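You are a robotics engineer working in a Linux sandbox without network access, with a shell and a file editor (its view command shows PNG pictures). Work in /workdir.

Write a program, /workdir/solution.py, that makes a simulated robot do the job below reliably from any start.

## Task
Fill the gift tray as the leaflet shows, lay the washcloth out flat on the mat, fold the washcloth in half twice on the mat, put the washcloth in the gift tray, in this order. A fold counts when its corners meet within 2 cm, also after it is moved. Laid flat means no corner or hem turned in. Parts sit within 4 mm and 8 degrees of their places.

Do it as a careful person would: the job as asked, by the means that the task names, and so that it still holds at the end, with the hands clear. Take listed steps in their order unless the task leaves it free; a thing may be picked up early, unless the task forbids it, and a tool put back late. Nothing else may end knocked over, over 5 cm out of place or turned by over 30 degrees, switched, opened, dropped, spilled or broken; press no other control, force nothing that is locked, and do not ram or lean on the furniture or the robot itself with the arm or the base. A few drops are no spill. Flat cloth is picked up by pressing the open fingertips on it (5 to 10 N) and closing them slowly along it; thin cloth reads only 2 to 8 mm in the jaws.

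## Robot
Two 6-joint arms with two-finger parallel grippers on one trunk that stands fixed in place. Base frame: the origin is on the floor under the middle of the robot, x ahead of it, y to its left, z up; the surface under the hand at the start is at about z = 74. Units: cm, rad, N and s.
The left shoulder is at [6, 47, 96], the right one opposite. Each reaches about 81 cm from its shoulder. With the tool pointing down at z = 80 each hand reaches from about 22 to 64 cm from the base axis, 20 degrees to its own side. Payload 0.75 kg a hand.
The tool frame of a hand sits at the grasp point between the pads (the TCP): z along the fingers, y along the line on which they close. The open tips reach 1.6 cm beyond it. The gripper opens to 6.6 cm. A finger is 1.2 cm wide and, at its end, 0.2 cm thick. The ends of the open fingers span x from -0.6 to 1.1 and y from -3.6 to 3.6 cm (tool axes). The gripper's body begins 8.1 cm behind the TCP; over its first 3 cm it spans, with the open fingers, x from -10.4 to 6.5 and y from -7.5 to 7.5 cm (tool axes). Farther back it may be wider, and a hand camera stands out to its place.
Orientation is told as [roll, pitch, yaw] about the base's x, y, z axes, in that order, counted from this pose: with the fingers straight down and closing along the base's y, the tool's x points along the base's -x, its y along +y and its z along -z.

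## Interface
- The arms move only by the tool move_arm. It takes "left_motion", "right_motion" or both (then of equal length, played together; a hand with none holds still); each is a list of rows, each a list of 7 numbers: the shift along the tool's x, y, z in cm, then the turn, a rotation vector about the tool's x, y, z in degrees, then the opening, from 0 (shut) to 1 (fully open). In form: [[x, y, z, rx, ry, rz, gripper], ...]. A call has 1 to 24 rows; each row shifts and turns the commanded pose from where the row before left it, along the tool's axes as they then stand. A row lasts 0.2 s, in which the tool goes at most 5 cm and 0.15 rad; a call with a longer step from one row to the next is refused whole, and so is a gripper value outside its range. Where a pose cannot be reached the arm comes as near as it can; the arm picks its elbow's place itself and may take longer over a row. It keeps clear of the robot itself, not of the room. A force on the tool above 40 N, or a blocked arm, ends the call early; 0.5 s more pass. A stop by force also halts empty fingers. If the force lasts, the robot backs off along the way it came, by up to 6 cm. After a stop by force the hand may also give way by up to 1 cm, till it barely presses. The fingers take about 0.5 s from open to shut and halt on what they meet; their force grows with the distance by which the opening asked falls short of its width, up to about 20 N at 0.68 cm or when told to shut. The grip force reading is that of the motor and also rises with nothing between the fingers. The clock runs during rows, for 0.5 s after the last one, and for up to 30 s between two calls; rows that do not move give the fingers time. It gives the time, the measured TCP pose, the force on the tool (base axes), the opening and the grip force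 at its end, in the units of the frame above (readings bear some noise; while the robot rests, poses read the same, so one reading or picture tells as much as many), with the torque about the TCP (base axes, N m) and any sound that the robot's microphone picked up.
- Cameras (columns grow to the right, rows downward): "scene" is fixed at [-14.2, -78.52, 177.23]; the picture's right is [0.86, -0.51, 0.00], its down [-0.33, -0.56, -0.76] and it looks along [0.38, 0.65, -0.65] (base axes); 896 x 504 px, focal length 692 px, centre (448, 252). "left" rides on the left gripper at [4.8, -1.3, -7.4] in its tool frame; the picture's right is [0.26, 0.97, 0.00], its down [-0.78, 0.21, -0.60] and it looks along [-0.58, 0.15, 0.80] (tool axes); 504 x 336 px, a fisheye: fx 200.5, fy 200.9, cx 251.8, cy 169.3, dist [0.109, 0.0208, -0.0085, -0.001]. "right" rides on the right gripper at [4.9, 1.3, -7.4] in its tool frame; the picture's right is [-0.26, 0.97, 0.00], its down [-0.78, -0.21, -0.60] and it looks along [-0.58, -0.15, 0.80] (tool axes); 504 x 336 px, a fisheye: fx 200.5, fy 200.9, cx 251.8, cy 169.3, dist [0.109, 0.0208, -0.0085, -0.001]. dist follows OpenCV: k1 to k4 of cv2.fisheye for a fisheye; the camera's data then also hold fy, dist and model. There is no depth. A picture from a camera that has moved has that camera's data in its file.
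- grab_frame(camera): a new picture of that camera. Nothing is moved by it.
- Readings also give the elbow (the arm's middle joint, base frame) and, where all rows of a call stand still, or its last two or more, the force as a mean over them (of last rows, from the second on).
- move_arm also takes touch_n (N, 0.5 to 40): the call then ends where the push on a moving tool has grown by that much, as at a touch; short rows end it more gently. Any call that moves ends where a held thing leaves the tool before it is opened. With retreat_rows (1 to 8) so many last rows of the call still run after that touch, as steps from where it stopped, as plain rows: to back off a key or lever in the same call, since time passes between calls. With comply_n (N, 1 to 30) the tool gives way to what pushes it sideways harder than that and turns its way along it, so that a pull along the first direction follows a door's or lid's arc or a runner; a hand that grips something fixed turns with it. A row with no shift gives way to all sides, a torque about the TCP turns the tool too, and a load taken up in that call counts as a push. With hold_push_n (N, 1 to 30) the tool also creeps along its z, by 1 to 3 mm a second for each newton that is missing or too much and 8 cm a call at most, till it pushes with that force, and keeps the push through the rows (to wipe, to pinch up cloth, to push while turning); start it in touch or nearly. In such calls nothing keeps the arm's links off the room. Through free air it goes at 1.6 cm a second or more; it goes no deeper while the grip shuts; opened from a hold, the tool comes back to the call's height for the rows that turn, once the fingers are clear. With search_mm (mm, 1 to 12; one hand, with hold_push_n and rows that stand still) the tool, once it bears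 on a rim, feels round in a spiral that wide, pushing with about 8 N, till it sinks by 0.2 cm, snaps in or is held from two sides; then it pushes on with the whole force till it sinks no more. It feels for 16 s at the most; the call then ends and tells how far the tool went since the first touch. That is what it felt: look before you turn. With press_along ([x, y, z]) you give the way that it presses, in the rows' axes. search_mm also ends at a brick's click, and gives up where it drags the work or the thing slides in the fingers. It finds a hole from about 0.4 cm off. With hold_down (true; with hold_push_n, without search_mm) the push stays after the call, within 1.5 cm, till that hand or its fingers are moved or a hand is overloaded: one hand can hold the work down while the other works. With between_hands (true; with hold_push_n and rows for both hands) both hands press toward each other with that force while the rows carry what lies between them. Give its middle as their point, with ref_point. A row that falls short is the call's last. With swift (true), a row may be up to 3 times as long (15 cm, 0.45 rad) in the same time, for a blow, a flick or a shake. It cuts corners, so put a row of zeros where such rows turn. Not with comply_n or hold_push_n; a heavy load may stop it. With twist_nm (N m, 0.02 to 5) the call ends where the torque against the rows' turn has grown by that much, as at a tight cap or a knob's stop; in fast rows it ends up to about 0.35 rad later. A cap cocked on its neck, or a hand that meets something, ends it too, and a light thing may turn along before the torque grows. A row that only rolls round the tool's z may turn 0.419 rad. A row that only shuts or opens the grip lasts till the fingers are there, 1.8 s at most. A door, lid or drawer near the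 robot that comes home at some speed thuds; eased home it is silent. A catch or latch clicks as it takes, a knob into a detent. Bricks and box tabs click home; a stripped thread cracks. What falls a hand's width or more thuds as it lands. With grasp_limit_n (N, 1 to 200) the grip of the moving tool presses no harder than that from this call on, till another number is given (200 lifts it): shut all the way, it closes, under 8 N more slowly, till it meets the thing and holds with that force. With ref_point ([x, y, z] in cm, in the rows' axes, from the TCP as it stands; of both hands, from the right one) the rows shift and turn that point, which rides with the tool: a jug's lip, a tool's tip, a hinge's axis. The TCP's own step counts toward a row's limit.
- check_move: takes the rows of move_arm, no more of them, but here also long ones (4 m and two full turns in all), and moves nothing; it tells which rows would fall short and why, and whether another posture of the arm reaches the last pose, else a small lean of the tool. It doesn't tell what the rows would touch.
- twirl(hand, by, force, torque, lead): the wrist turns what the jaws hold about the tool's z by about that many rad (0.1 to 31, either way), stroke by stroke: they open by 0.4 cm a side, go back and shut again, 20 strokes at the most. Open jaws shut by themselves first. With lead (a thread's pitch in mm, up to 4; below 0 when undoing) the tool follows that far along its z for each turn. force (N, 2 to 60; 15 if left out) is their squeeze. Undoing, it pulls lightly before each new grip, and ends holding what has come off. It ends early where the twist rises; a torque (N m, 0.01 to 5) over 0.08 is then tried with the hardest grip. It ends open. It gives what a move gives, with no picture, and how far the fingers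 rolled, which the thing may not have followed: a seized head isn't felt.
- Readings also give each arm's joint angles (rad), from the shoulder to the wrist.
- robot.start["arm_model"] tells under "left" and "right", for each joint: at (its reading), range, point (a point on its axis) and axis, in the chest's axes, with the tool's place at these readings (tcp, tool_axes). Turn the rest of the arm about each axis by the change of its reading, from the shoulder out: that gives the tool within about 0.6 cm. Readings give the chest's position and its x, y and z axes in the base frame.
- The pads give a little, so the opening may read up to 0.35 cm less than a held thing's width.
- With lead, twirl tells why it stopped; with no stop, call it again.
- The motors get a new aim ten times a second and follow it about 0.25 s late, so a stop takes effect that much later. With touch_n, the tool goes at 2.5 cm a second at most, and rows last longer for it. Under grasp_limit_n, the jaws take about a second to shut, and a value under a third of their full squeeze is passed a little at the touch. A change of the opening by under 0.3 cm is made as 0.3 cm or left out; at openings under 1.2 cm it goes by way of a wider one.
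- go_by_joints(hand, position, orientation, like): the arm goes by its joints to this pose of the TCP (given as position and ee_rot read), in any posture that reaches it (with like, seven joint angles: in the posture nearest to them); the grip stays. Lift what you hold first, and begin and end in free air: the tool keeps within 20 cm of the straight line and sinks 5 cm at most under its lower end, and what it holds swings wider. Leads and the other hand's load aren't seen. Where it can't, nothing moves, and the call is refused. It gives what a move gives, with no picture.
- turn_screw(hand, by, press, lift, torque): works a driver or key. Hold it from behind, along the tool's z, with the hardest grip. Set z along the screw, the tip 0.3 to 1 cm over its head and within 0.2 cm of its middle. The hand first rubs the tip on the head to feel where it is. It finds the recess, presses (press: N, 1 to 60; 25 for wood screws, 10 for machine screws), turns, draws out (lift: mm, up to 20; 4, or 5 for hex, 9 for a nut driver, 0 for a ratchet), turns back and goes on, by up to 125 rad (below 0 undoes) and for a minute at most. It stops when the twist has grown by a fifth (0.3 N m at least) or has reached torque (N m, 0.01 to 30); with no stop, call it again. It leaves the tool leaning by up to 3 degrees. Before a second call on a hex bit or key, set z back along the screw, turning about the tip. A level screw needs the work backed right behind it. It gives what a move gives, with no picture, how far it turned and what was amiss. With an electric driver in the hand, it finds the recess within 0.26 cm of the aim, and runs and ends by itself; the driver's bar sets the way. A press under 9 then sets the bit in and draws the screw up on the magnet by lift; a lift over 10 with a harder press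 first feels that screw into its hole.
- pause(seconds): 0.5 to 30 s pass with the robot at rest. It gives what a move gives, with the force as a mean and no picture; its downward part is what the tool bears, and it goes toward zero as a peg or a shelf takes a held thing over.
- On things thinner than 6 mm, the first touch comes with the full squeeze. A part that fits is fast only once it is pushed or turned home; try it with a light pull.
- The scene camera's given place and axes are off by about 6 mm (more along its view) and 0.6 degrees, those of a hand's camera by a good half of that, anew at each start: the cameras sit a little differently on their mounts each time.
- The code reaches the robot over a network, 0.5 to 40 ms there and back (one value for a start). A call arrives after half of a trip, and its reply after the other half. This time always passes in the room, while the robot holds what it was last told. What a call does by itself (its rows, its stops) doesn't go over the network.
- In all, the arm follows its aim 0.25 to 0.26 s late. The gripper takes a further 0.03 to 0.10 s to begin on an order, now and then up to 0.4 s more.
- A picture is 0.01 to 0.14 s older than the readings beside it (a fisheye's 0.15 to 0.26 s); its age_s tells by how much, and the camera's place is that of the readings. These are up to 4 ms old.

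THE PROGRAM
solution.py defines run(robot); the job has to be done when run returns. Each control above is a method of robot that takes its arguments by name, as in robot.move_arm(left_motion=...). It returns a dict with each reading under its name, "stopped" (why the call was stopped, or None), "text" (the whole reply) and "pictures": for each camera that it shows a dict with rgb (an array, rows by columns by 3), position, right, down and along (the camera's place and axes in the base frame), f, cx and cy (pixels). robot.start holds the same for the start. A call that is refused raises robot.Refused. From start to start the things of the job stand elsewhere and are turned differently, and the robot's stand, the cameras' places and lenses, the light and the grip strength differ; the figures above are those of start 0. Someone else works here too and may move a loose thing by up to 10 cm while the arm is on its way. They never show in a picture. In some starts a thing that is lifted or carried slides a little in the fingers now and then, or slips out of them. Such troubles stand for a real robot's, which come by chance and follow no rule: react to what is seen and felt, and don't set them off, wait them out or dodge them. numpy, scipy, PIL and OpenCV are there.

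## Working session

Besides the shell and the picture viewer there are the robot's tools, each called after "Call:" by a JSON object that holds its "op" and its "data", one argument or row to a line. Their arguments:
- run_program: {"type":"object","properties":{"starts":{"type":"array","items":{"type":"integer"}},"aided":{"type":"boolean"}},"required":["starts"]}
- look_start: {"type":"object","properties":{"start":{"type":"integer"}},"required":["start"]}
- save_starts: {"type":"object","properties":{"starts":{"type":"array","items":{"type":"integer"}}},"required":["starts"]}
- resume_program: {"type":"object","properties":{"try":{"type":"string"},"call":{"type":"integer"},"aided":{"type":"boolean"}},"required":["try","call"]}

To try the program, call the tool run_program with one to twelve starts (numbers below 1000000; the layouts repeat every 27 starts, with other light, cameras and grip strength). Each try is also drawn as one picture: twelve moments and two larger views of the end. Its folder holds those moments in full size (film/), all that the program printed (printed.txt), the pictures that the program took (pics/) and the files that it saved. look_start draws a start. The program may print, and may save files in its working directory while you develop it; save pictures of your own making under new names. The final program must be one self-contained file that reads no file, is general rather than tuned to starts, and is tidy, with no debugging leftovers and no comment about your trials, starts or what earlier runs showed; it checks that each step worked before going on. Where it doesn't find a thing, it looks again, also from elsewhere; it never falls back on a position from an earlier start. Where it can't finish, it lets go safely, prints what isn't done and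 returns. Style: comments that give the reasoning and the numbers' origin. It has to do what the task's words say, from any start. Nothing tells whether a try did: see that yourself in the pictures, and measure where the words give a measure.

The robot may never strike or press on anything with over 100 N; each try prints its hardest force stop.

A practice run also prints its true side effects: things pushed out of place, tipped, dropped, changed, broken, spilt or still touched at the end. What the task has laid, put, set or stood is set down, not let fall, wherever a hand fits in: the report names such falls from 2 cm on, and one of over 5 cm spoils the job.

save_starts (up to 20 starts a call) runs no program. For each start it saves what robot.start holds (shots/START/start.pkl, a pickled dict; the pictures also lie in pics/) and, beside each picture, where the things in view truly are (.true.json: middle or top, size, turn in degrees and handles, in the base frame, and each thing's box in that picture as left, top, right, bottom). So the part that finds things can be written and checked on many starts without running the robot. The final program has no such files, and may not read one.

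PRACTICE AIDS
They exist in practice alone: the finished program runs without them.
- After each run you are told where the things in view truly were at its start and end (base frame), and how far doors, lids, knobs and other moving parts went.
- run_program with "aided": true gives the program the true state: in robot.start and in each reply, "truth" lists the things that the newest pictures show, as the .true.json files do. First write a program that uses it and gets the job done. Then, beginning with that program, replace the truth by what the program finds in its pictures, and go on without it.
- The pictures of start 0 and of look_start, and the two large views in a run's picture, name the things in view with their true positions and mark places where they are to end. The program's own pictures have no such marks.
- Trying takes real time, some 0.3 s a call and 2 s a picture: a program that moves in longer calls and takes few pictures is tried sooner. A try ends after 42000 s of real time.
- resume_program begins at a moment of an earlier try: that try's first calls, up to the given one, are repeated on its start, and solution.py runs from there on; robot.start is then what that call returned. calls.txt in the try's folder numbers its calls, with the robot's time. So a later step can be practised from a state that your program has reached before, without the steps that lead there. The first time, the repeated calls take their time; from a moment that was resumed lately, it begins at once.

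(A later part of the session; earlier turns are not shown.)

```bash
cd /workdir && cat src/i_fold.py
```

```text
# ---------------------------------------------------------------------------
# Folding the cloth
# ---------------------------------------------------------------------------

# The half that comes to lie on top has the shorter way, so the first fold's line lies a little
# nearer to it, and it slants by half of SKEW, since moving a fold moves its edge twice as far.
FOLD_SHIFT, FOLD_SKEW = -0.5, 0.55


def middles_of(corners):
    return (corners + np.roll(corners, 1, axis=0)) / 2


class Folder(Spreader):
    """The first fold is made by pinching the cloth on the fold's line and lifting it, so that
    both halves hang down equally long, and laying it down trailing. That leaves a strip across
    the mat, open toward the robot. The second fold lays its near end on its far one."""

    def __init__(self, robot):
        super().__init__(robot)
        self.cloth_at, self.held, self.misses = None, [], 0
        self.chance = np.random.default_rng(0)
        self.layers, self.open_corners = None, []

    def easiest_pinch(self, arm, point, closing, opening=PINCH):
        """Of the two yaws that close along a direction, the one that rolls the wrist less,
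        if it can; the other leaves little roll for the moves that follow."""
        azimuth = arm.azimuth(point)
        yaws = sorted((azimuth + wrap(bearing(closing) + turn - azimuth) for turn in (90, -90)), key=lambda yaw: abs(yaw - azimuth))
        found = ((self.pinch_pose(arm, point, yaw, opening), yaw) for yaw in yaws)
        return next(((M, yaw) for M, yaw in found if M is not None), None)

    def still_there(self, view, corners):
        """Whether a picture shows the cloth's edges within 0.8 cm of a figure's sides."""
        x, y, z, dx, dy, _ = polyline(corners, 1.0).T
        points, outward = np.c_[x, y, z], 0.8 * np.c_[dy, -dx, 0 * z]
        shown = (view.at(view.clear, points + outward) > 0.99) & (view.at(view.clear, points - outward) > 0.99)
        right = view.at(view.mask("cloth"), points - outward) - view.at(view.mask("cloth"), points + outward) > 0.5
        say("still there", shown.sum(), right[shown].mean() if shown.any() else None)
        return shown.any() and right[shown].mean() > 0.6

    def pinch_on(self, targets, corners, opening=PINCH, depth=PRESS):
        self.go({arm: [self.above(arm, M)] for arm, M in targets.items()}, openings={arm: opening for arm in targets})
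        if not self.still_there(self.look(next(iter(targets))), corners):
            raise Lost("the washcloth is no longer where it was")
        return self.press_and_close(targets, depth)

    def side_pinches(self, corners):
        """Poses and yaws for pinching both side hems on the line of the first fold, or None."""
        middles, plan = middles_of(corners), {}
        for arm in self.arms:
            k = np.argmax(arm.side * middles[:, 1])
            inward = unit(middles[k - 2] - middles[k])
            shift = FOLD_SHIFT + (FOLD_SKEW if arm is self.folding_arm() else -FOLD_SKEW)
            point = np.r_[(middles[k] + 1.5 * inward + shift * AHEAD)[:2], MAT_TOP + CLOTH_LAYER]
            plan[arm] = self.easiest_pinch(arm, point, np.cross(inward, UP))
        return plan if all(plan.values()) else None

    def take_sides(self, corners):
        """Pinches both side hems; returns the middle, span, swing and yaws of the hold."""
        plan = self.side_pinches(corners)
        self.pinch_on({arm: M for arm, (M, _) in plan.items()}, corners)
        if min(arm.width for arm in self.arms) < CLOTH_LAYER:
            raise Lost("a hand missed the washcloth")
        left, right = (tips_of(M) for M, _ in plan.values())
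        return (left + right) / 2, norm(left - right), wrap(bearing(left - right) - 90), {arm: yaw for arm, (_, yaw) in plan.items()}

    def slide(self, corners):
        """Slides the flat cloth to its place; it is stiff enough to be pushed."""
        middle, span, swing, yaws = self.take_sides(corners)
        self.cloth_at, self.held = self.cloth_centre(), []
        start = self.abreast(middle + 0.7 * UP, span, swing, yaws)
        end = self.abreast(self.cloth_at + 0.9 * UP, span, 0, {arm: yaw - swing for arm, yaw in yaws.items()})
        self.go({arm: start[arm] + end[arm] for arm in self.arms}, 5, free=False)
        self.release(self.arms)

    def spread(self):
        """Returns the corners of the cloth, once it lies flat on the mat."""
        best, stalled, slides = 0.0, 0, 0
        for _ in range(30):
            outline = self.find_cloth()
            corners = outline.box()[0]
            flat = self.lies_flat(outline) and self.side_pinches(corners)
            if flat and self.on_mat(corners):
                return corners
            best, stalled = (outline.area, 0) if outline.area > best + 30 else (best, stalled + 1)
            try:
                slides = slides + 1 if flat and slides < 2 else 0
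                if slides:
                    self.slide(corners)
                else:
                    self.lay_again(outline, outline.tips(), stalled > 3 and best < 780)
                    self.misses = 0
                    if stalled > 3:
                        best, stalled = 0.0, 0
            except Lost as reason:
                say("LOST", reason)
                self.put_down()
        raise Trouble("the washcloth could not be laid out flat")

    def folding_arm(self):
        """The hand that makes the second fold, from its own side."""
        return self.nearest(self.mat[:3, 3])

    def fold_once(self, corners):
        middle, span, swing, yaws = self.take_sides(corners)
        length = CLOTH_SIDE / 2 - PINCH / 2
        lifts = [self.abreast(middle + height * UP, span, swing, yaws) for height in (3, length + 3)]
        self.go({arm: lifts[0][arm] + lifts[1][arm] for arm in self.arms}, 12, free=False)
        # The strip ends as near to the folding hand as the mat and the robot's plate allow.
        x, y = self.mat[:2, 3]
        end = np.array([max(44, x - 2.5), np.clip(6.5 * self.folding_arm().side, y - 3.2, y + 3.2), MAT_TOP])
        holds = {arm: (arm.side * span / 2 * heading(90), yaws[arm] - swing) for arm in self.arms}
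        self.cloth_at = end - 6 * AHEAD
        self.go(self.lay_paths(holds, end, AHEAD, length, 7), 12, free=False)
        self.release(self.arms, AHEAD)

    # ---- seeing how the corners lie

    def in_sight(self, eye, points):
        """For each of some points, whether none of the known things hides it."""
        frames = [(inv(thing.pose), part.solid) for thing in self.known() for part in thing.shape.parts]
        return np.all([entry(apply(M, eye), apply(M, points) - apply(M, eye), solid) > 1 for M, solid in frames], axis=0)

    def eyeing(self, arm, eye, corner):
        """A pose with the camera at a place and a corner in free view, or None. Corners
        float by up to 3.5 cm, and the hand stays above that."""
        around = np.array([corner.at(*offset) for offset in itertools.product((-3.5, 1), (-3.5, 1), (0, 3))])
        lens, found = arm.mount()[:3, 3], []
        leans = itertools.product((15, 30, 45), (bearing(corner.point - eye), arm.azimuth(eye)))
        for (tilt, lean), yaw in itertools.product([(0, 0), *leans], range(0, 360, 20)):
            M = arm.hand(eye, yaw, tilt, lean, lens)
            if apply(M, HAND_CORNERS)[:, 2].min() > corner.point[2] + 4.5:
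                view = arm.view.moved_to(M)
                if view.at(view.clear, around).min() > 0.99:
                    # The lens is sharpest in the middle, and turning the wrist takes time.
                    turn = norm(rotvec(M[:3, :3].T @ arm.tool[:3, :3]))
                    found.append((norm(view.project(corner.point) - view.centre) / 100 + tilt / 60 + turn / 2, len(found), M))
        return next((M for _, _, M in sorted(found) if arm.can(M) and self.clear_of_things(raised(M, -1), FULL_OPEN)), None)

    def glance(self, arms, corner, offset):
        """A picture of a corner from an offset, by the first hand that can take it, or None.
        The eye comes nearer, and then looks more steeply, where the reach or the tray is in its way."""
        edges = [corner.at(*point, 0.3) for point in ((0, 0), (-2.5, 0), (0, -2.5))]
        for slant, arm, scale in itertools.product(((1, 1), (1, 0.5), (0.5, 1), (0.5, 0.5)), arms, (1, 0.7)):
            eye = corner.at(*scale * np.r_[slant, 1] * offset)
            M = self.eyeing(arm, eye, corner) if not any(offset[:2]) or self.in_sight(eye, edges).all() else None
            if M is not None:
                self.travel(arm, M, FULL_OPEN)
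                return self.look(arm)
        return None

    def inspect(self, corner, offsets):
        """Looks at a corner from above and then from low down, for the guesses to be fitted to."""
        arms = sorted(self.arms, key=lambda arm: -arm.side * corner.point[1])
        view = self.glance(arms, corner, (0, 0, 18))
        if view is None:
            raise Lost("the washcloth's corners are out of sight")
        sights = [corner.follow(view)]
        views = [self.glance(arms, corner, (*offset, 14)) for offset in offsets]
        self.layers.sights[corner.stage] = sights + list(filter(None, map(corner.sight, filter(None, views))))

    def measure(self, stages, way, out, length):
        """Finds the folded cloth, checks its size and notes its open corners, which are
        to face `out`, and along `way` or, at the strip's near end, against it."""
        outline = self.find_cloth()
        corners = outline.box()[0]
        sides = corners - np.roll(corners, 1, axis=0)
        R = spin(np.average([wrap(bearing(side) - bearing(way), 90) for side in sides], weights=norm(sides)))
        way, out = R @ way, R @ out
        self.open_corners = []
        for stage in stages:
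            first = -way if stage == NEAR_END else way
            self.open_corners.append(Corner(stage, self.ground(corners[np.argmax(corners @ (first + out))]), first, out))
        size = np.ptp(outline.points @ np.c_[way, out], axis=0)
        say("size", size, round(outline.area), bearing(way).round())
        # The corners' spread of up to 2 cm adds to a side, and the bulge of a fold takes 1 cm off.
        if np.abs(size - (length + 0.7, CLOTH_SIDE / 2 + 0.7)).max() > 2.3 or outline.area < 0.8 * size.prod():
            raise Lost("the washcloth is not folded in half")
        return outline

    def judge(self, least):
        self.layers.sift()
        say("odds", self.layers.odds())
        if self.layers.odds() < least:
            raise Lost("the washcloth's corners do not meet")

    def check_strip(self, least):
        self.layers = Layers(self.chance)
        self.measure((FAR_END, NEAR_END), -self.folding_arm().side * heading(90), -AHEAD, CLOTH_SIDE)
        for corner in self.open_corners:
            self.inspect(corner, ((0, -16), (0, 14)))
        self.judge(least)

    def check_packet(self, stage, way, out, least):
        """Seen from inside, the top corner stands out most; from outside, the bottom one."""
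        outline = self.measure((stage,), way, out, CLOTH_SIDE / 2)
        if not (self.in_tray(outline.points) if stage == IN_TRAY else self.on_mat(outline.points)):
            raise Lost("the washcloth does not lie in its place")
        self.inspect(*self.open_corners, [(offset, offset) for offset in (-11, -20, 8, 17)])
        self.judge(least)

    # ---- the second fold

    @staticmethod
    def scooping(arm, point, inward, tilt, yaw=None):
        """A pose whose jaws close along a direction, with the fingers tilted that way."""
        if yaw is None:
            yaw = arm.azimuth(point) + wrap(bearing(inward) + 90 - arm.azimuth(point), 180)
        return arm.leaning(arm.hand(point, yaw, tilt, bearing(inward), TIPS), TIPS)

    @staticmethod
    def bearing_down(arm, M, opening):
        """A pose lowered till the lower fingertip presses on the mat with about 10 N. Against
        a table the arm gives 1 cm to 22 N at 45 cm from its shoulder, and to 10 N at 58 cm."""
        lowest = apply(M, [[x, side * opening / 2, TIP] for x in (-0.1, 0.9) for side in (1, -1)])[:, 2].min()
        depth = np.clip(0.45 * (norm((M[:3, 3] - arm.shoulder)[:2]) / 45) ** 3, 0.35, 0.9)
        return raised(M, MAT_TOP - depth - lowest)

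    def fold_again(self):
        """Scoops up both layers at the strip's near end, with the outer finger on the mat, and
        lays them on the far end. All is measured from the middle between a corner's layers."""
        arm, (far, near), opening, tilt = self.folding_arm(), self.open_corners, 4.6, 11
        other, way, out = self.other(arm), far.first, far.second
        self.rise(arm)
        self.go({arm: [self.scooping(arm, near.at(-2, -2, 12), way, 0)], other: [other.viewing(far.point, 30, -other.side * 60, 12, 5)]},
                openings={arm: opening, other: FULL_OPEN})
        start = self.layers.middle(near, self.look(arm))
        point = start + (opening / 2 - 1.17) * way - 4.86 * out
        M = self.scooping(arm, point, way, tilt)
        self.stage("before", start=start, d=way, h=-out)
        self.go({arm: [raised(M, 3.0)]}, 15)
        self.go({arm: [raised(M, 2.0)]}, 5)
        self.go({arm: [self.bearing_down(arm, M, opening)]}, 4, free=False)
        self.stage("pressed")
        self.grip(arm, 0)
        self.go({arm: [self.scooping(arm, point + way + 4.5 * UP, way, tilt)]}, 8)
        self.stage("lifted")
        if arm.width < 1.5 * CLOTH_LAYER:
            raise Lost("the pinch did not take both layers")
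        # The pinch has drawn the strip along by about 2 cm.
        far.point = far.at(-2, 0, 0)
        goal = self.layers.middle(far, self.look(other))
        self.stage("goal", goal=goal)
        self.make_way(other, pose(goal))
        # The pinched part unrolls by 4 cm when it is let go, and by less from a thick, short pinch.
        end = goal - (4.08 - 3.3 * max(0.0, arm.width - 0.7)) * way - 4.67 * out
        arc = [self.scooping(arm, end + along * way + height * UP, way, 0)
               for along, height in ((-16.8, 7.5), (-11.3, 10), (-4.8, 9), (-1.4, 5.7), (0, 2.6))]
        self.go({arm: arc[:-1]}, 9)
        self.go({arm: arc[-1:]}, 5)
        self.stage("down")
        self.cloth_at, self.open_corners = far.at(-7.5, -7.5, 0), [far]
        self.release([arm], way, 3.5)
        self.stage("released")
        return way, out

    def unfold(self):
        """Lays the folded cloth out anew, by its top layer at the open corners."""
        corners, self.open_corners, self.held = self.open_corners, [], []
        outline = self.find_cloth()
        tips = [tip for tip in outline.tips() if any(norm(tip.point - corner.point) < 5 for corner in corners)]
        if tips and outline.area < 0.65 * CLOTH_SIDE ** 2:
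            self.lay_again(outline, tips, layers=4 // len(corners))

    def stage(self, *a, **k):
        pass
```

```bash
cd /workdir && cat dev/e14.py && cat src/j_job.py
```

```text
# ---- lay experiments (tilted hand) and fake slips ----
LIMIT = {False: 640, True: 1150}
FULL = []; ORDER = [1, 13, 19, 11, 17, 10]; RIGID = [4, 7, 2]
class TimeUp(Exception): pass
def cloth_truth():
    w = LOG.truth['washcloth']; return apply(G, w['own_corners']), w['lies_open']
def report(tag, **k):
    C, o = cloth_truth(); LOG.note('state', name=tag, C=C, open=o, B=apply(G, LOG.truth['washcloth']['corners']), centre=apply(G, LOG.truth['washcloth']['centre']), **k); return C
def gaps(C): return np.sort(cdist(C[:, :2], C[:, :2])[np.triu_indices(4, 1)]).round(2)
_see = Spreader.see_cloth
def see_cloth(self):
    if LOG.time > self.limit and not self.late: raise TimeUp()
    n = LOG.n; o = _see(self); LOG.note('outline', first=n, points=o.points, real=o.real, truth=cloth_truth()); report('seen'); return o
Spreader.see_cloth = see_cloth
Folder.late = False
def stage(self, tag, arm=None, **k):
    arm = arm or self.folding_arm(); report(tag, tip=tips_of(arm.tool), w=arm.width, F=arm.force, lean=round(lean_of(arm.tool)), **k)
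Folder.stage = stage
_inspect = Folder.inspect
def inspect(self, corner, offsets):
    n = LOG.n; _inspect(self, corner, offsets); report('inspect', first=n, stage=corner.stage, point=corner.point, axes=corner.axes, sights=self.layers.sights[corner.stage], order=self.order)
Folder.inspect = inspect
_judge = Folder.judge
def judge(self, least):
    _judge(self, least); report('judged', odds=self.layers.odds(), guess=[c.mean(0) for c in Layers.corners(self.layers.luck)], stages=list(self.layers.sights))
Folder.judge = judge
def carry_on_mat(p):
    (corner,) = p.open_corners; arm = p.right; out = corner.second
    p.tray_lays = lambda corner, yaw: [(0, None, None, None)]
    try: yaw = p.take_packet(corner)
    finally: del p.tray_lays
    p.go({arm: p.packet_path(corner.at(*PACKET_GRIP, 0), out, yaw, PACKET_LAY)}, 10); p.stage('claid', arm)
    p.release([arm], 1.5 * out, 4.5); p.stage('cdone', arm); inside = p.in_tray; p.in_tray = lambda points: np.ndim(points) > 1 or inside(points)
    try: p.check_packet(IN_TRAY, corner.first, out, 0)
    finally: del p.in_tray

FOLD_SHIFT, FOLD_SKEW = -0.65, 0.7
Z = (0, 0, 0, 0)
# name: A tilts, B tilts, drag
VAR = {'base': (Z, Z, 7), 'b30': (Z, (30, 30, 30, 30), 7), 'b45': (Z, (45, 45, 45, 45), 7), 'b45-0': (Z, (45, 45, 20, 0), 7),
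       'b45-30': (Z, (45, 45, 35, 30), 7), 'b65-30': (Z, (65, 65, 40, 30), 7), 'b60': (Z, (60, 60, 60, 55), 7),
       'b45d4': (Z, (45, 45, 45, 45), 4), 'b65-30d4': (Z, (65, 65, 40, 30), 4), 'b65-0d4': (Z, (65, 65, 25, 0), 4),
       'a-25b45': ((-25, -25, -25, -20), (45, 45, 45, 45), 7), 'both45': ((45, 45, 45, 45), (45, 45, 45, 45), 7),
       'b0-45': (Z, (0, 0, 30, 45), 7), 'based3': (Z, Z, 3)}
def tilted(arm, point, yaw, tilt):
    M = arm.leaning(arm.hand(point, yaw, tilt, 0, TIPS), TIPS)
    while arm.meets_plate(shifted(M, -0.5 * AHEAD)): M = shifted(M, 0.5 * AHEAD)
    return M
def tilt_paths(p, holds, end, length, name):
    A, B, drag = VAR[name]; paths = {}
    steps = ((-length - drag, length + 2.5), (2.5 - length - drag / 3, length - 2.5), (-3, 3.2), (0, 1.0))
    for arm, (offset, yaw) in holds.items():
        paths[arm] = []
        for (along, height), tilt, more in zip(steps, A if arm is p.folding_arm() else B, (0, 0, 0.6, 1)):
            extra = more * np.interp(abs(tilt), (0, 20, 30, 45, 55, 65), (0, 0.3, 0.8, 2.0, 3.2, 4.0))
            paths[arm].append(tilted(arm, end + offset + (along - 1.5 * np.sin(np.radians(tilt)) - 0.6 * extra) * AHEAD + (height + extra) * UP, yaw, tilt))
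    return paths
def offsets(p):
    C = cloth_truth()[0][p.order]; way = -p.folding_arm().side * heading(90); a, b = C[3] - C[0], C[2] - C[1]
    return np.array([a @ way, -a[0], b @ way, -b[0]])
def metric(o): return max(norm(np.array([1.75 - o[0], o[1] - 0.5])) + 0.2, norm(o[2:]))
def lay_sample(p, name, phase):
    o = offsets(p); report('lay', var=name, phase=phase, o=o, order=p.order, tools={a.name: a.tool for a in p.arms}, near=p.folding_arm().name, w=[a.width for a in p.arms]); return metric(o)
def fold_once(p, corners, turn):
    middle, span, swing, yaws = p.take_sides(corners)
    length = CLOTH_SIDE / 2 - PINCH / 2
    lifts = [p.abreast(middle + height * UP, span, swing, yaws) for height in (3, length + 3)]
    p.go({arm: lifts[0][arm] + lifts[1][arm] for arm in p.arms}, 12, free=False)
    x, y = p.mat[:2, 3]
    end = np.array([max(44, x - 2.5), np.clip(6.5 * p.folding_arm().side, y - 3.2, y + 3.2), MAT_TOP])
    holds = {arm: (arm.side * span / 2 * heading(90), yaws[arm] - swing) for arm in p.arms}
    p.cloth_at = end - 6 * AHEAD; base = tilt_paths(p, holds, end, length, 'base')
    up = {arm: tilted(arm, end + offset - 5 * AHEAD + (length + 4) * UP, yaw, 0) for arm, (offset, yaw) in holds.items()}
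    def lay(name, first, untilt):
        paths = tilt_paths(p, holds, end, length, name)
        if not all(arm.can(*path) for arm, path in paths.items()): say('cannot', name); return None
        if not p.move_both({arm: ([] if first else [up[arm]]) + path[:1] for arm, path in paths.items()}, 16, free=False): say('short', name); return None
        lay_sample(p, name, 'hang')
        if not p.move_both({arm: path[1:] for arm, path in paths.items()}, 12, free=False): say('short', name); return None
        got = {(name, False): lay_sample(p, name, 'end')}
        if untilt and (VAR[name][1][3] or VAR[name][0][3]):
            p.move_both({arm: path[-1:] for arm, path in base.items()}, 8, free=False); got[name, True] = lay_sample(p, name, 'untilted')
        return got
    if not p.scores: names = list(VAR); names = names[p.count % 3 * 4:] + names[:p.count % 3 * 4]
    else: names = list(dict.fromkeys(k[0] for k in sorted(p.scores, key=lambda k: np.mean(p.scores[k]))))[:3]
    for k, name in enumerate(names):
        for key, m in (lay(name, k == 0, True) or {}).items(): p.scores.setdefault(key, []).append(m)
        if min(arm.width for arm in p.arms) < CLOTH_LAYER: raise Lost('dropped')
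    def rank(key): return np.mean(p.scores[key]) + 0.3 * (key in p.released) + (0 if key[1] else VAR[key[0]][1][3] / 300)
    key = min(p.scores, key=rank); p.released.append(key); say('CHOSEN', key, p.scores[key]); lay(key[0], False, key[1])
    p.release(p.arms, AHEAD); lay_sample(p, key[0], 'released')
def cloth_main(p, lay):
    p.count = ORDER.index(lay) if lay in ORDER else lay; p.limit = LIMIT[False]; p.scores = {}; p.released = []
    for turn in itertools.count():
        try:
            p.late = False
            if p.open_corners: say('UNFOLD'); p.unfold()
            corners = p.spread(); C = report('FLAT'); p.late = True
            side = p.folding_arm().side; p.order = [int(np.argmax(C[:, :2] @ v)) for v in ((1, side), (1, -side), (-1, -side), (-1, side))]
            fold_once(p, corners, turn); report('fold1'); p.check_strip(0)
            way, out = p.fold_again(); p.check_packet(ON_MAT, way, out, 0); LOG.grab_frame(camera='scene')
            if LOG.time < 760: carry_on_mat(p)
        except Lost as e:
            say('LOST', e); p.put_down()
# ---- fake slips
DROPS = {4: {INSERT: [(0, -3.5, 8.7, 0), (2, 9, 5.0, 12)]}, 7: {INSERT: [(1, 13.0, 5.5, 0)], SOAP: [1], BALM: [1]}, 2: {INSERT: [(0, 2, 8.7, 20)], CANDLE: [1], BOTTLE: [1]}}
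_fit_in = Bench.fit_in
def fit_in(self, arm, thing, *a):
    todo = self.drops.get(thing.shape)
    if todo:
        d = todo.pop(0); tray = self.things[TRAY].pose
        if thing.shape is INSERT: goals = [arm.leaning(tray @ upright(*d) @ inv(thing.offset))]
        else: goals = [raised(arm.tool, h) @ pose(R=rot([0, np.radians(t), 0])) for h in (0.5, 2, 4) for t in (55, -55, 45, -45)]
        goals = [M for M in goals if arm.can(M, raised(M, 5)) and (thing.shape is INSERT or not self.clashes(M, hand_solids(6.6, 0.5), self.obstacles(thing)))]
        if goals:
            (self.travel if thing.shape is INSERT else self.move)(arm, goals[0], speed=15); M = thing.pose; thing.settle(M, None)
            self.grip(arm, 6.6); self.move(arm, raised(goals[0], 5)); self.grip(arm, 0); LOG.grab_frame(camera='scene'); raise Lost('FAKE slip of the ' + thing.name)
        say('no fake drop')
    return _fit_in(self, arm, thing, *a)
Bench.fit_in = fit_in; Bench.drops = {}
_travel = Bench.travel
def travel(self, *a, **k):
    if LOG.time > LIMIT[True]: raise TimeUp()
    return _travel(self, *a, **k)
Bench.travel = travel
def main(robot):
    global G
    p = Worker(robot); p.mat, views = calibrate(p); lay = layout()
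    LOG.note('cal', mat=p.mat, errors={a.name: a.errors for a in p.arms}, mounts={a.name: a.mounts for a in p.arms})
    G = p.mat @ inv(upright(*LOG.truth['mat']['top'], 0))
    p.take_stock(views); audit(p, 'stock')
    try:
        if lay in RIGID: p.drops = DROPS[lay]; p.fill_tray(); audit(p, 'filled'); return
        p.persist(p.things[TRAY], p.clear_mat)
        p.cloth_at = p.cloth_points.mean(0); p.cloth_points = np.zeros((0, 3))
        cloth_main(p, lay)
    except TimeUp: pass
run = logged(main)


# ---------------------------------------------------------------------------
# Putting the folded cloth into the tray, and the job as a whole
# ---------------------------------------------------------------------------

# The packet is gripped at one open edge, so far inside the open corner along and across that
# edge. Laid down again, its middle trails so far behind the fingertips, and since it hung
# from off its middle, it has turned by so many degrees.
PACKET_GRIP, PACKET_MIDDLE, PACKET_TURN = np.array([-4.0, -2.2]), np.array([2.7, 4.7]), 16
# The fingertips' way along that edge's direction, their height and their tilt. They rise over
# the packet, so that it is not dragged, and come down trailing it, so that nothing turns under.
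PACKET_LIFT = ((-1, 3.2, 25), (-3.8, 6.3, 20), (-10, 11, 10), (-10.5, 16, 5))
PACKET_LAY = ((-12.7, 16.5, 5), (-10.9, 11.5, 10), (-3.8, 6.3, 20), (-1, 3.2, 25), (0, 1.5, 25))
PACKET_HANG = 17.5   # from the grip to the farthest corner


class Worker(Folder):

    def packet_path(self, point, out, yaw, steps):
        return [self.scooping(self.right, point + along * out + height * UP, -out, tilt, yaw) for along, height, tilt in steps]

    def roll_on(self, path):
        """The right wrist's widest roll on a path; None if it is out of reach or passes the roll's end."""
        rolls = [self.right.solve(M)[5] for M in path] if self.right.can(*path) else None
        return np.abs(rolls).max() if rolls and np.ptp(rolls) < 2 else None

    def tray_lays(self, corner, yaw):
        """For a grip with some yaw, the ways to lay the packet into the tray, as cost, path and
        the directions that the open edges then face. The open corner is best seen if it points
        away from the insert and to where the hand can go."""
        tray, found = self.things[TRAY].pose, []
        centre, askew = apply(tray, CLOTH_PLACE), PACKET_TURN * np.linalg.det(corner.axes)
        for turn in (0, 180, -90):
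            change = yaw_of(tray) + turn - askew - bearing(corner.second)
            way, out = spin(change) @ corner.first, spin(change) @ corner.second
            path = self.packet_path(centre + PACKET_MIDDLE @ (way, out), out, yaw + change, PACKET_LAY)
            roll = self.roll_on(path + [shifted(path[-1], 2 * out + UP)])
            if roll is not None and all(self.clear_of_things(M, 4.5 if M is path[-1] else 1.5) for M in path):
                eye = centre + 17 * (way + out)
                awkward = max(0.0, 22 - eye[0], norm((eye - self.right.shoulder)[:2]) - 52) / 5 + 2 * (way @ tray[:3, 1] > 0.5)
                found.append((roll / 4 + awkward, path, way, out))
        return found

    def take_packet(self, corner):
        """Scoops up all four layers; returns the hand's yaw. The jaws close by steps while the hand
        tilts, so that the outer finger stays on the mat and the inner one does not ruck the top layer."""
        arm, out, plans = self.right, corner.second, []
        for yaw in bearing(out) + np.array([90, -90]):
            path = self.packet_path(corner.at(*PACKET_GRIP, 0), out, yaw, ((0, -1, 12), (0, -1, 26)) + PACKET_LIFT)
            above = arm.viewing(corner.at(-1, -1, 0), 21, yaw, 0, 5)
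            roll = None if above is None else self.roll_on([above] + path)
            if roll is not None:
                plans += [(cost + roll / 4 + 5 * (roll > 2.85), yaw, above) for cost, *_ in self.tray_lays(corner, yaw)]
        if not plans:
            raise Lost("the washcloth cannot be carried to the tray")
        _, yaw, above = min(plans, key=lambda plan: plan[0])
        self.travel(arm, above, 5.6)
        corner.follow(self.look(arm))
        point = corner.at(*PACKET_GRIP, 0)
        self.stage("cbefore", arm)
        self.go({arm: self.packet_path(point, out, yaw, ((0, 7, 12), (0, 3.6, 12)))}, 15)
        self.go({arm: self.packet_path(point, out, yaw, ((0, 2.6, 12),))}, 5)
        for opening, tilt in ((5.6, 12), (3.7, 17), (2.0, 26)):
            M = self.bearing_down(arm, self.scooping(arm, point, -out, tilt, yaw), opening)
            # As the cloth buckles between the jaws, the robot may take it for lost and stop.
            any(self.move_both({arm: [M]}, 4, {arm: opening}, free=False) for _ in range(2))
        self.grip(arm, 0)
        self.stage("cshut", arm)
        if arm.width < 3.2 * CLOTH_LAYER:
            raise Lost("the pinch did not take all four layers")
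        self.go({arm: self.packet_path(point, out, yaw, PACKET_LIFT)}, 12)
        self.stage("chang", arm)
        return yaw

    def tray_stayed(self, view):
        """Whether bare ground begins within 1.2 cm of each wall that shows past the hanging cloth."""
        ground, clear = view.mask("table") | view.mask("mat"), view.clear & ~view.mask("cloth")
        corners = apply(self.things[TRAY].pose, rectangle(0, 0, *TRAY.size[:2], TRAY_RIM))
        for start, end in zip(corners, np.roll(corners, -1, axis=0)):
            outer, inner = (np.linspace(start, end, 20)[2:-2] + side * np.cross(unit(end - start), UP) for side in (1.2, -1.2))
            shown = (np.minimum(view.at(clear, outer), view.at(clear, inner)) > 0.99) & self.in_sight(view.eye, outer)
            right = view.at(ground, outer) - view.at(ground, inner) > 0.5
            say("wall", shown.sum(), right[shown].sum())
            if shown.sum() > 5 and right[shown].mean() < 0.3:
                return False
        return True

    def over_tray(self, corner, yaw):
        """Brings the hanging packet over the gifts to where it is to come down; returns that lay."""
        arm, lays = self.right, self.tray_lays(corner, yaw)
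        if not lays:
            raise Lost("the tray is out of reach")
        _, path, way, out = min(lays, key=lambda lay: lay[0])
        height = self.top(self.things[TRAY]) + PACKET_HANG
        self.go({arm: [arm.leaning(raised(M, height - tips_of(M)[2]), TIPS) for M in (arm.tool, path[0])]}, 15)
        return path, way, out

    def put_in_tray(self):
        """Returns the directions that the packet's open edges face in the tray."""
        arm, (corner,), tray = self.right, self.open_corners, self.things[TRAY]
        yaw = self.take_packet(corner)
        path, way, out = self.over_tray(corner, yaw)
        if not self.tray_stayed(self.look(arm)):
            self.find(tray)
            path, way, out = self.over_tray(corner, yaw)
        self.go({arm: path}, 10)
        self.stage("claid", arm)
        self.cloth_at = apply(tray.pose, CLOTH_PLACE)
        self.release([arm], 1.5 * out, 4.5)
        self.stage("cdone", arm)
        self.find(tray)   # the cloth may have drawn it along
        self.cloth_at = apply(tray.pose, CLOTH_PLACE)
        return way, out

    def do_cloth(self):
        """Cloth does not fold the same way twice. So it is unfolded and done again till its corners
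        are likely to meet in the tray, and the more often it has been done, the less is asked."""
        self.cloth_at, self.cloth_points = self.cloth_points.mean(0), np.zeros((0, 3))
        for least in (0.8, 0.8, 0.8, 0.7, 0.7, 0.6, 0.5, 0.3, 0, 0):
            try:
                if self.open_corners:
                    self.unfold()
                self.fold_once(self.spread())
                self.check_strip(0.3 * least)
                self.check_packet(ON_MAT, *self.fold_again(), 0.6 * least)
                return self.check_packet(IN_TRAY, *self.put_in_tray(), least)
            except Lost as reason:
                say("LOST", reason)
                self.put_down()
        raise Trouble("the washcloth could not be folded and put into the tray")
```

```bash
cd /workdir && cat src/h_spread.py src/h_layers.py
```

```text
# ---------------------------------------------------------------------------
# Laying the cloth out flat
# ---------------------------------------------------------------------------

CLOTH_LAYER = 0.25   # one layer, as the jaws read it
HOVER = 11.0         # from this height the camera sees 4 cm round the fingertips' aim
PRESS = 0.8          # the arm gives by 1 cm to 8 N, so an aim this deep presses with 6 N
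PINCH = 4.0          # the opening before a pinch; it takes up about half as much cloth


def tips_of(M):
    return apply(M, TIPS)


def level(v):
    return np.asarray(v) * (1, 1, 0)


class Pinch:
    """A way to pinch a tip: the hand's yaw and pose, how far inside the tip it aims,
    and how many layers lie there."""

    def __init__(self, tip, yaw, inset, layers, tool, cost):
        self.tip, self.yaw, self.inset, self.layers, self.tool, self.cost = tip, yaw, inset, layers, tool, cost


class Spreader(Packer):
    """Cloth that hangs from two points has true corners lowest, and they come to lie
    free when it is laid down trailing. Hung from two neighbouring corners it is a flat
    sheet. So it is laid again and again, from the two tips that look most like these."""

    def cloth_centre(self):
        """Where the flat cloth is to lie: wholly on the mat, and else between the arms
        and 42 cm ahead, so that its near corners are clear of the robot's plate."""
        x, y = self.mat[:2, 3]
        return np.array([np.clip(42, x - 2.8, x + 2.4), np.clip(0, y - 3, y + 3), MAT_TOP])

    def clear_of_things(self, M, opening):
        """Inside the tray, whose place is known to 1 mm, the fingers may come nearer to things."""
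        margin = 0.25 if self.in_tray(tips_of(M)) else 0.8
        return not self.clashes(M, hand_solids(opening, margin), self.obstacles())

    def in_tray(self, points):
        """Whether points lie in the tray's free part, or at most over its walls."""
        return (np.abs(apply(inv(self.things[TRAY].pose), points) - CLOTH_PLACE)[..., :2] < TRAY.size[0] / 2).all()

    def hands_meet(self, tools):
        """Whether the hands come within 2 cm, along the line between them, if one or both go to new poses."""
        left, right = (tools.get(arm, arm.tool) for arm in self.arms)
        across = unit(level((left - right)[:3, 3]))
        return (apply(left, HAND_CORNERS) @ across).min() - (apply(right, HAND_CORNERS) @ across).max() < 2

    def go(self, paths, speed=25.0, **options):
        if not self.move_both(paths, speed, **options):
            raise Lost("a hand was stopped on its way")

    # ---- looking

    def see_cloth(self):
        """Pictures of the cloth's last place, from more sides till all its outline is seen."""
        centre, views = np.r_[self.cloth_at[:2], MAT_TOP], []
        arms = [arm for arm in self.arms if arm.side * centre[1] > -22]
        for arm in self.arms:
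            self.rise(arm)
            if arm not in arms:
                self.make_way(arm, pose(centre))
        for turn, ahead in ((90, 0), (0, -10), (0, 9)):
            poses = {arm: arm.viewing(centre + (ahead, 8 * arm.side * (len(arms) - 1), 0), 38, -arm.side * turn, 15, 7)
                     for arm in arms}
            poses = {arm: M for arm, M in poses.items() if M is not None}
            if poses:
                self.go({arm: [M] for arm, M in poses.items()}, openings={arm: FULL_OPEN for arm in poses})
                views += [self.look(arm) for arm in poses]
                outline = Outline(views, ((14, centre[1] - 32), (72, centre[1] + 32)))
                if len(views) > 1 and outline.real.all():
                    break
        return outline if views else None

    def find_cloth(self):
        """The cloth's outline. If it isn't where it was left, the whole table is searched."""
        for turn in (0, 60, None):
            outline = self.see_cloth()
            # Even heaped or folded twice it covers some 200 square cm.
            if outline and outline.area > 100 and outline.real.mean() > 0.8:
                self.cloth_at = outline.middle
                return outline
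            if turn is not None:
                self.cloth_at = Outline(self.survey(turn), self.area()).middle
        raise Trouble("the washcloth was not found")

    def on_mat(self, corners):
        return np.abs(apply(inv(self.mat), corners)[:, :2]).max() < MAT_HALF

    def lies_flat(self, outline):
        """A corner that is turned in strays from the square, and a hem shortens two sides."""
        corners, stray = outline.box()
        sides = norm(corners - np.roll(corners, 1, axis=0))
        say("flat?", sides, round(stray, 2), round(outline.area), corners[:, :2].ravel())
        return outline.real.mean() > 0.9 and stray < 0.9 and np.abs(sides - CLOTH_SIDE).max() < 1.2

    # ---- pinching

    def pinch_pose(self, arm, point, yaw, opening=PINCH):
        """The most upright pose with the fingertips on a point, or None. Both have to
        touch, so the hand may lean only about the line along which they close."""
        for tilt in sorted(range(-42, 43, 6), key=abs):
            M = Grip(point + UP * 0.6 * abs(np.sin(np.radians(tilt))), yaw + 90, 0, opening, tilt).tool
            if arm.can(M, raised(M, -PRESS), self.above(arm, M)) and self.clear_of_things(raised(M, 0.4), opening):
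                # The wrist needs some roll left for the moves that follow.
                return M if abs(arm.solve(M)[5]) < 2.75 else None
        return None

    @staticmethod
    def above(arm, M):
        return arm.leaning(backed(M, HOVER))

    def ground(self, point, layers=0):
        """The place under a point on the mat, the table or the tray's floor, or on cloth that lies there."""
        floor = TABLE + TRAY_FLOOR if self.in_tray(point) else self.floor(point)
        return np.r_[point[:2], floor + layers * CLOTH_LAYER]

    def pinches(self, arm, tip, layers=1):
        """The ways in which a hand can pinch a tip, best first. Closing along the tip's
        direction, one finger stays outside and the other draws the tip up between them.
        Closing across it, both have to stand on the cloth. After a miss they aim farther in.
        Of several layers they take the top one alone, if both stand well inside its edges."""
        found = []
        for turn in range(-180, 180, 30):
            across = abs(np.sin(np.radians(turn)))
            yaw, inset = bearing(tip.outward) + 90 + turn, 0.5 + 1.6 * across ** 2 + min(self.misses, 2)
            inset = inset if layers == 1 else 4.5 + across
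            M = self.pinch_pose(arm, self.ground(tip.point - inset * tip.outward, layers), yaw)
            if M is not None:
                yaw = arm.azimuth(tip.point) + wrap(yaw - arm.azimuth(tip.point))
                found.append(Pinch(tip, yaw, inset, layers, M, 0.5 * across ** 2 + lean_of(M) / 120))
        return sorted(found, key=lambda pinch: pinch.cost)

    def press_and_close(self, targets, depth=PRESS):
        """Presses open fingertips on the cloth and shuts them; returns where they came down."""
        self.go({arm: [backed(M, 1.6)] for arm, M in targets.items()}, 15)
        self.go({arm: [backed(M, 0.9)] for arm, M in targets.items()}, 5)
        self.go({arm: [raised(M, -depth)] for arm, M in targets.items()}, 4, free=False)
        places = {arm: tips_of(arm.tool) for arm in targets}
        forces = [arm.force.copy() for arm in targets]
        self.grip(list(targets), 0)
        say("pinch", *[f"{arm.name} off {places[arm] - tips_of(M)} F {f} w {arm.width} lean {lean_of(M):.0f}" for (arm, M), f in zip(targets.items(), forces)])
        return places

    def take_tip(self, arm, pinch):
        """From above a tip: sees where it now is, and pinches it."""
        before = pinch.tip
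        outline = Outline([self.look(arm)], (before.point[:2] - 11, before.point[:2] + 11))
        # The other hand's pinch draws the cloth along by up to 4 cm. A mere hem is the last choice.
        found = [(norm(tip.point - before.point) + extra, tip) for extra, tips in ((0, outline.tips()), (3.5, outline.hems(0.6)))
                 for tip in tips if tip.outward @ before.outward > 0.5]
        distance, tip = min(found, key=lambda pair: pair[0], default=(np.inf, None))
        if distance > 5.5:
            raise Lost("the cloth's tip is no longer where it was")
        say("tip moved", (tip.point - before.point)[:2], np.round(tip.angles))
        M = self.pinch_pose(arm, self.ground(tip.point - pinch.inset * tip.outward, pinch.layers), pinch.yaw)
        if M is None:
            options = [option for option in self.pinches(arm, tip, pinch.layers) if not self.hands_meet({arm: option.tool})]
            if not options:
                raise Lost("the cloth's tip is out of reach")
            M, pinch.yaw = options[0].tool, options[0].yaw
            self.go({arm: [self.above(arm, M)]})
        self.press_and_close({arm: M})
        if arm.width < CLOTH_LAYER / 2:
            self.misses += 1
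            raise Lost(f"the {arm.name} hand missed the cloth")
        return tips_of(M)

    # ---- carrying

    @staticmethod
    def carrying(arm, point, yaw):
        """The most upright pose with the fingertips at a point, or as near as the plate allows."""
        M = arm.reaching(point, yaw, 0, TIPS)
        while arm.meets_plate(shifted(M, -0.5 * AHEAD)):
            M = shifted(M, 0.5 * AHEAD)
        return M

    def lay_paths(self, holds, end, way, length, drag):
        """Paths that lay down cloth which hangs so long, with the hands ending round a point.
        `holds` gives each hand's offset and yaw. The hands advance by `drag` more than they sink,
        most of it while the lowest hem lands, so that it is swept back and not turned under."""
        steps = ((-length - drag, length + 2.5), (2.5 - length - drag / 3, length - 2.5), (-3, 3.2), (0, 1.0))
        return {arm: [self.carrying(arm, end + offset + along * way + height * UP, yaw) for along, height in steps]
                for arm, (offset, yaw) in holds.items()}

    def feasible(self, paths):
        return all(arm.can(*path) and all(self.clear_of_things(M, 3.0) for M in path[-2:]) for arm, path in paths.items())

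    def release(self, arms, way=np.zeros(3), opening=3.0):
        """Opens the jaws and draws them off the way that the pinched part should fall."""
        self.grip(arms, opening)
        paths = {arm: [arm.leaning(shifted(arm.tool, way + height * UP), TIPS) for height in (2.5, 11)] for arm in arms}
        for arm, path in paths.items():
            if not arm.can(*path):
                path[:] = [backed(arm.tool, distance) for distance in (2.5, 11)]
        self.move_both(paths, 12)

    def put_down(self):
        """After a mishap, lowers whatever cloth the hands hold to the mat before they let go."""
        arms, centre, paths = [arm for arm in self.arms if arm.opening == 0], self.cloth_centre()[:2], {}
        for arm in arms:
            point = tips_of(arm.tool)
            path = [self.carrying(arm, (*np.clip(point[:2], centre - (8, 14), centre + (8, 14)), z), -arm.side * 45)
                    for z in (point[2], MAT_TOP + 3)]
            if self.busy(arm) and point[2] > MAT_TOP + 5 and arm.can(*path):
                paths[arm] = path
        if paths:
            self.move_both(paths, 12)
        if arms:
            self.cloth_at = np.mean([tips_of(arm.tool) for arm in arms], axis=0)
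            self.release(arms)

    # ---- laying it out with one hand

    def lane(self, arm):
        """Paths for trailing the cloth from one corner, 40 cm long, across free ground
        where both hands can reach it and as near to its place on the mat as that allows."""
        points, choices = self.obstacles()[::5, :2], []
        goal = self.cloth_centre()
        for x, y, turn in itertools.product((38, 41), np.arange(-12, 13, 3), (15, 30, 45)):
            way = heading(-arm.side * (90 + turn))
            end = np.array([x, y, MAT_TOP]) + 19 * way
            # The cloth is narrow at the hand, and 12 cm to either side farther back.
            room = min(cdist([(end - back * way)[:2]], points).min() - width for back, width in ((0, 4), (15, 11), (27, 12), (39, 5)))
            choices.append((abs(y - goal[1] / 2) + turn / 10 + 3 * max(0.0, -room) + max(0.0, 31 - end[0]), len(choices), end, way))
        for _, _, end, way in sorted(choices):
            paths = self.lay_paths({arm: (0, -arm.side * 45)}, end, way, 37.5, 2)
            if self.feasible(paths):
                return paths, end, way
        raise Trouble("there is no room to lay the washcloth down")

    def lay_from_one(self, arm, pinch):
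        paths, end, way = self.lane(arm)
        self.make_way(self.other(arm), pose((0, -arm.side * 30, 0)))
        self.go({arm: [self.above(arm, pinch.tool)]}, openings={arm: PINCH})
        point = self.take_tip(arm, pinch)
        # Straight up at first, so that the cloth is not dragged over its neighbours.
        heights = (3, 24, 41) if self.in_tray(point) else (3, 24)
        self.go({arm: [self.carrying(arm, point + UP * height, pinch.yaw) for height in heights]}, 15)
        self.cloth_at, self.held = end - 19 * way, [end]
        self.go(paths, 16)
        self.release([arm], way)

    # ---- laying it out with both hands

    def pair_score(self, outline, first, second):
        """How much two tips look like neighbouring corners that have not just been tried."""
        distance = norm(first.point - second.point)
        crooked = min(sum(outline.bulge(a.index, b.index)) for a, b in ((first, second), (second, first)))
        hem = np.exp(-((distance - 29) / 3) ** 2 - (crooked / 3.5) ** 2)
        tried = sum(any(norm(tip.point - point) < 6 for point in self.held) for tip in (first, second))
        return (first.squareness + second.squareness + hem - 0.08 * max(0.0, 25 - distance, distance - 31)
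                - (0, 0.15, 1.5)[tried])

    def best_pair(self, outline, tips, options):
        """Pinches for both hands, or None. The tips are to end side by side, and a hand that
        turns against that swing would leave a twist in the cloth."""
        best, chosen = 0.0, None
        pairs = [(self.pair_score(outline, left, right), left, right) for left, right in itertools.permutations(tips, 2)
                 if 19 < norm(left.point - right.point) < 38 and (left.point - right.point)[1] > -6]
        for score, left, right in sorted(pairs, key=lambda pair: -pair[0]):
            swing = wrap(90 - bearing(left.point - right.point))
            if score <= best:
                break
            for pinches in itertools.product(options(self.left, left), options(self.right, right)):
                twists = sum(abs(pinch.yaw + swing + 90 * arm.side) > 90 for arm, pinch in zip(self.arms, pinches))
                value = score - sum(pinch.cost for pinch in pinches) / 2 - 0.25 * twists - abs(swing) / 400
                if value > best and not self.hands_meet({arm: pinch.tool for arm, pinch in zip(self.arms, pinches)}):
                    best, chosen = value, pinches
        say("pair", round(best, 2), *[f"{p.tip.point[:2]} sq {p.tip.squareness:.2f} cost {p.cost:.2f}" for p in chosen or ()])
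        return chosen

    def abreast(self, middle, span, swing=0.0, yaws=None):
        """Both hands side by side round a point, their line turned by so many degrees."""
        return {arm: [self.carrying(arm, middle + arm.side * span / 2 * heading(90 + swing),
                                    yaws[arm] if yaws else -45 * arm.side)] for arm in self.arms}

    def span(self):
        return norm(tips_of(self.left.tool) - tips_of(self.right.tool))

    def stretch(self, middle, span):
        """Draws the hands apart till they fall short by 0.8 cm, which takes 3 N."""
        while span < 33 and self.span() > span - 0.8:
            span = max(span + 2.0, 23.0)
            self.go(self.abreast(middle, span), 8, free=False)
            say("stretch", round(span, 1), round(self.span(), 2), self.left.force, self.right.force, self.left.width, self.right.width)
        return self.span() - 0.2

    def lay_from_two(self, pinches):
        pinches, points = dict(zip(self.arms, pinches)), {}
        self.go({arm: [self.above(arm, pinch.tool)] for arm, pinch in pinches.items()}, openings={arm: PINCH for arm in pinches})
        self.held = [pinch.tip.point for pinch in pinches.values()]
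        # The tip that is harder to reach comes first, before it is drawn farther away.
        for arm, pinch in sorted(pinches.items(), key=lambda item: -lean_of(item[1].tool)):
            points[arm] = self.take_tip(arm, pinch)
            # A little slack lets the other pinch draw the cloth its way.
            slack = 1.2 * unit(pinches[self.other(arm)].tip.point - points[arm])
            self.go({arm: [self.carrying(arm, points[arm] + slack + 3 * UP, pinch.yaw)]}, 10)
        line = level(points[self.left] - points[self.right])
        centre, span, swing = self.cloth_centre(), norm(line) - 1.2, wrap(bearing(line) - 90)
        start, top = sum(points.values()) / 2, centre + (-18, 0, 34)
        halfway = self.abreast((start + top) / 2 + 4 * UP, span, swing / 2,
                               {arm: (pinch.yaw - 45 * arm.side) / 2 for arm, pinch in pinches.items()})
        self.go({arm: halfway[arm] + path for arm, path in self.abreast(top, min(span, 33)).items()}, 16)
        span = self.stretch(top, min(span, 33))
        way = AHEAD
        holds = {arm: (arm.side * span / 2 * heading(90), -45 * arm.side) for arm in self.arms}
        # The pinches have taken up 2.4 cm of the cloth.
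        length = CLOTH_SIDE - 2.4
        end = centre + (length - CLOTH_SIDE / 2) * way
        self.cloth_at, self.held = centre, [end + offset + 2 * way for offset, _ in holds.values()]
        self.go(self.lay_paths(holds, end, way, length, 5), 14, free=False)
        self.release(self.arms, way)

    def lay_again(self, outline, tips, afresh=False, layers=1):
        """Lays the cloth down anew: from two of some tips if it can, or else from one.
        `afresh` asks for one that is no corner, since cloth that hangs from there opens."""
        known = {}

        def options(arm, tip):
            if (arm, tip.index) not in known:
                known[arm, tip.index] = self.pinches(arm, tip, layers)
            return known[arm, tip.index]

        pair = None if afresh else self.best_pair(outline, tips, options)
        if pair:
            return self.lay_from_two(pair)
        tips = tips + outline.hems(8)
        for tip in sorted(tips, key=lambda tip: self.chance.uniform(0, 0.3 + self.misses) + tip.squareness * (1 if afresh else -1)):
            for arm in sorted(self.arms, key=lambda arm: -arm.side * tip.point[1]):
                if options(arm, tip):
                    say("one hand", arm.name, tip.point[:2], round(tip.squareness, 2))
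                    return self.lay_from_one(arm, options(arm, tip)[0])
        raise Trouble("the washcloth lies out of reach")


# ---------------------------------------------------------------------------
# How the corners of the folded cloth lie on one another
# ---------------------------------------------------------------------------

NEAR_END, FAR_END, ON_MAT, IN_TRAY = range(4)   # both ends of the strip, then the packet in two places
# The layers of a fold lie 0.6 cm apart, so the second fold leaves the inner one pi * 0.6 =
# 1.9 cm too long. A slant of the first fold moves half of that to the strip's other end.
# For that the upper layer stands out by this much at the near end, and short at the far one.
SKEW = np.array([1.1, -1.0])
FACING = np.array([heading(angle)[:2] for angle in (12, 34, 56, 78)])


class Corner:
    """An open corner of the folded cloth: the point of the floor where its outermost
    edges cross, and the two directions that they face."""

    def __init__(self, stage, point, first, second):
        self.stage, self.point, self.first, self.second = stage, point, first, second
        self.axes = np.c_[first, second, UP]

    def at(self, *offset):
        return self.point + self.axes @ offset

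    def edge(self, view):
        """The points of a picture's outline round the corner, in its axes; None if they are hidden."""
        outline = Outline([view], (self.point[:2] - 11, self.point[:2] + 11), self.point[2], 0.08)
        spots = ((outline.points - self.point) @ self.axes)[:, :2]
        own = norm(spots - spots[spots.sum(1).argmax()]) < 3
        return spots[own] if outline.area > 20 and outline.real[own].all() else None

    def follow(self, view):
        """Moves the point to where a picture from above shows it; returns that sight."""
        spots = self.edge(view)
        if spots is None or norm(spots.max(0)) > 5:
            raise Lost("the washcloth is no longer where it was")
        self.point = self.at(*spots.max(0), 0)
        return (view.eye - self.point) @ self.axes, ((spots - spots.max(0)) @ FACING.T).max(0)

    def sight(self, view):
        """The camera's place, and how far out it sees the cloth reach in some directions."""
        spots = self.edge(view)
        return None if spots is None else ((view.eye - self.point) @ self.axes, (spots @ FACING.T).max(0))


class Layers:
    """The layers of plain cloth cannot be told apart in a picture, but its outline is seen to
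    1 mm, and a slanted view shifts high corners against low ones. So many guesses are drawn from
    the way that folds scatter, and each wanders till it fits the outlines that have been seen."""

    def __init__(self, chance):
        self.chance, self.sights = chance, {}
        self.luck = chance.normal(size=(200, 31))

    @staticmethod
    def corners(luck):
        """For each stage the corners of all guesses, from the lowest layer up, in a Corner's axes."""
        wild = np.sinh(0.5 * luck) / 0.5   # big slips are less rare than a bell curve has them
        skew = SKEW + 0.7 * wild[:, :2]
        slide = (skew[:, :1] - skew[:, 1:]) / 3 + 0.35 * wild[:, 2:3] + 0.2 * wild[:, 3:5]
        near, far = np.c_[-slide[:, 0], skew[:, 0]], np.c_[slide[:, 1], skew[:, 1]]
        upper, lower = near + (1.75, -0.5) + 0.3 * wild[:, 5:7], far + 0.12 * wild[:, 7:9]
        packet = np.stack([-lower, lower, upper, -upper], 1) / 2
        packet[:, 2:] += 0.5 * wild[:, None, 9:11]
        carried = packet + 0.28 * wild[:, 11:19].reshape(-1, 4, 2)
        places = np.hstack([np.stack([0 * near, near, 0 * far, far], 1), packet, carried])
        # Corners that do not lie on the floor float: by so much, give or take so much.
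        usual, spread = np.array([(0.1, 0.4), (1.0, 0.7)] * 2 + [(0.1, 0.4), (0.7, 0.3), (1.1, 0.75), (2.3, 0.6)] * 2).T
        stages = np.split(np.dstack([places, np.maximum(0.3, usual + spread * luck[:, 19:])]), (2, 4, 8), axis=1)
        return [stage - stage.max(1, keepdims=True) * (1, 1, 0) for stage in stages]

    @staticmethod
    def misses(corners, sight):
        """How much farther than the guesses a picture shows the cloth to reach."""
        eye, reach = sight
        shadows = eye[:2] + (corners - eye)[..., :2] * eye[2] / (eye[2] - corners[..., 2:])
        return reach - (shadows @ FACING.T).max(1)

    def misfit(self, luck):
        """Minus the log of each guess's likelihood. A shift of all corners together is free."""
        total, stages = 0.0, self.corners(luck)
        for stage, sights in self.sights.items():
            misses = np.stack([self.misses(stages[stage], sight) for sight in sights], 1)
            misses -= misses.mean(1, keepdims=True) @ FACING @ np.linalg.pinv(FACING)
            total = total + 4 * np.log1p((misses ** 2).mean(2) / 0.16 ** 2).sum(1)
        return total

    def sift(self):
        """Metropolis steps that keep the bell curve of the luck, at first with a lenient misfit."""
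        misfit, shape = self.misfit(self.luck), self.luck.shape
        for leniency in np.maximum(np.geomspace(8, 0.125, 900), 1):
            share = self.chance.uniform(size=shape) ** 2 * (self.chance.uniform(size=shape) < 0.12)
            luck = np.sqrt(1 - share ** 2) * self.luck + share * self.chance.normal(size=shape)
            new = self.misfit(luck)
            better = new - misfit < leniency * self.chance.exponential(size=len(luck))
            self.luck[better], misfit[better] = luck[better], new[better]

    def middle(self, corner, view):
        """The point of the floor under the mean of a corner's layers, by a new picture from above."""
        corners = self.corners(self.luck)[corner.stage]
        shift = np.linalg.pinv(FACING) @ self.misses(corners, corner.follow(view)).mean(0)
        return corner.at(*corners.mean((0, 1))[:2] + shift, 0)

    def odds(self):
        """The share of the guesses in which all corners meet within 2 cm, at every stage."""
        places = [corners[..., :2] for corners in self.corners(self.luck)]
        return np.all([norm(stage[:, None] - stage[:, :, None]).max((1, 2)) < 2 for stage in places], axis=0).mean()
```

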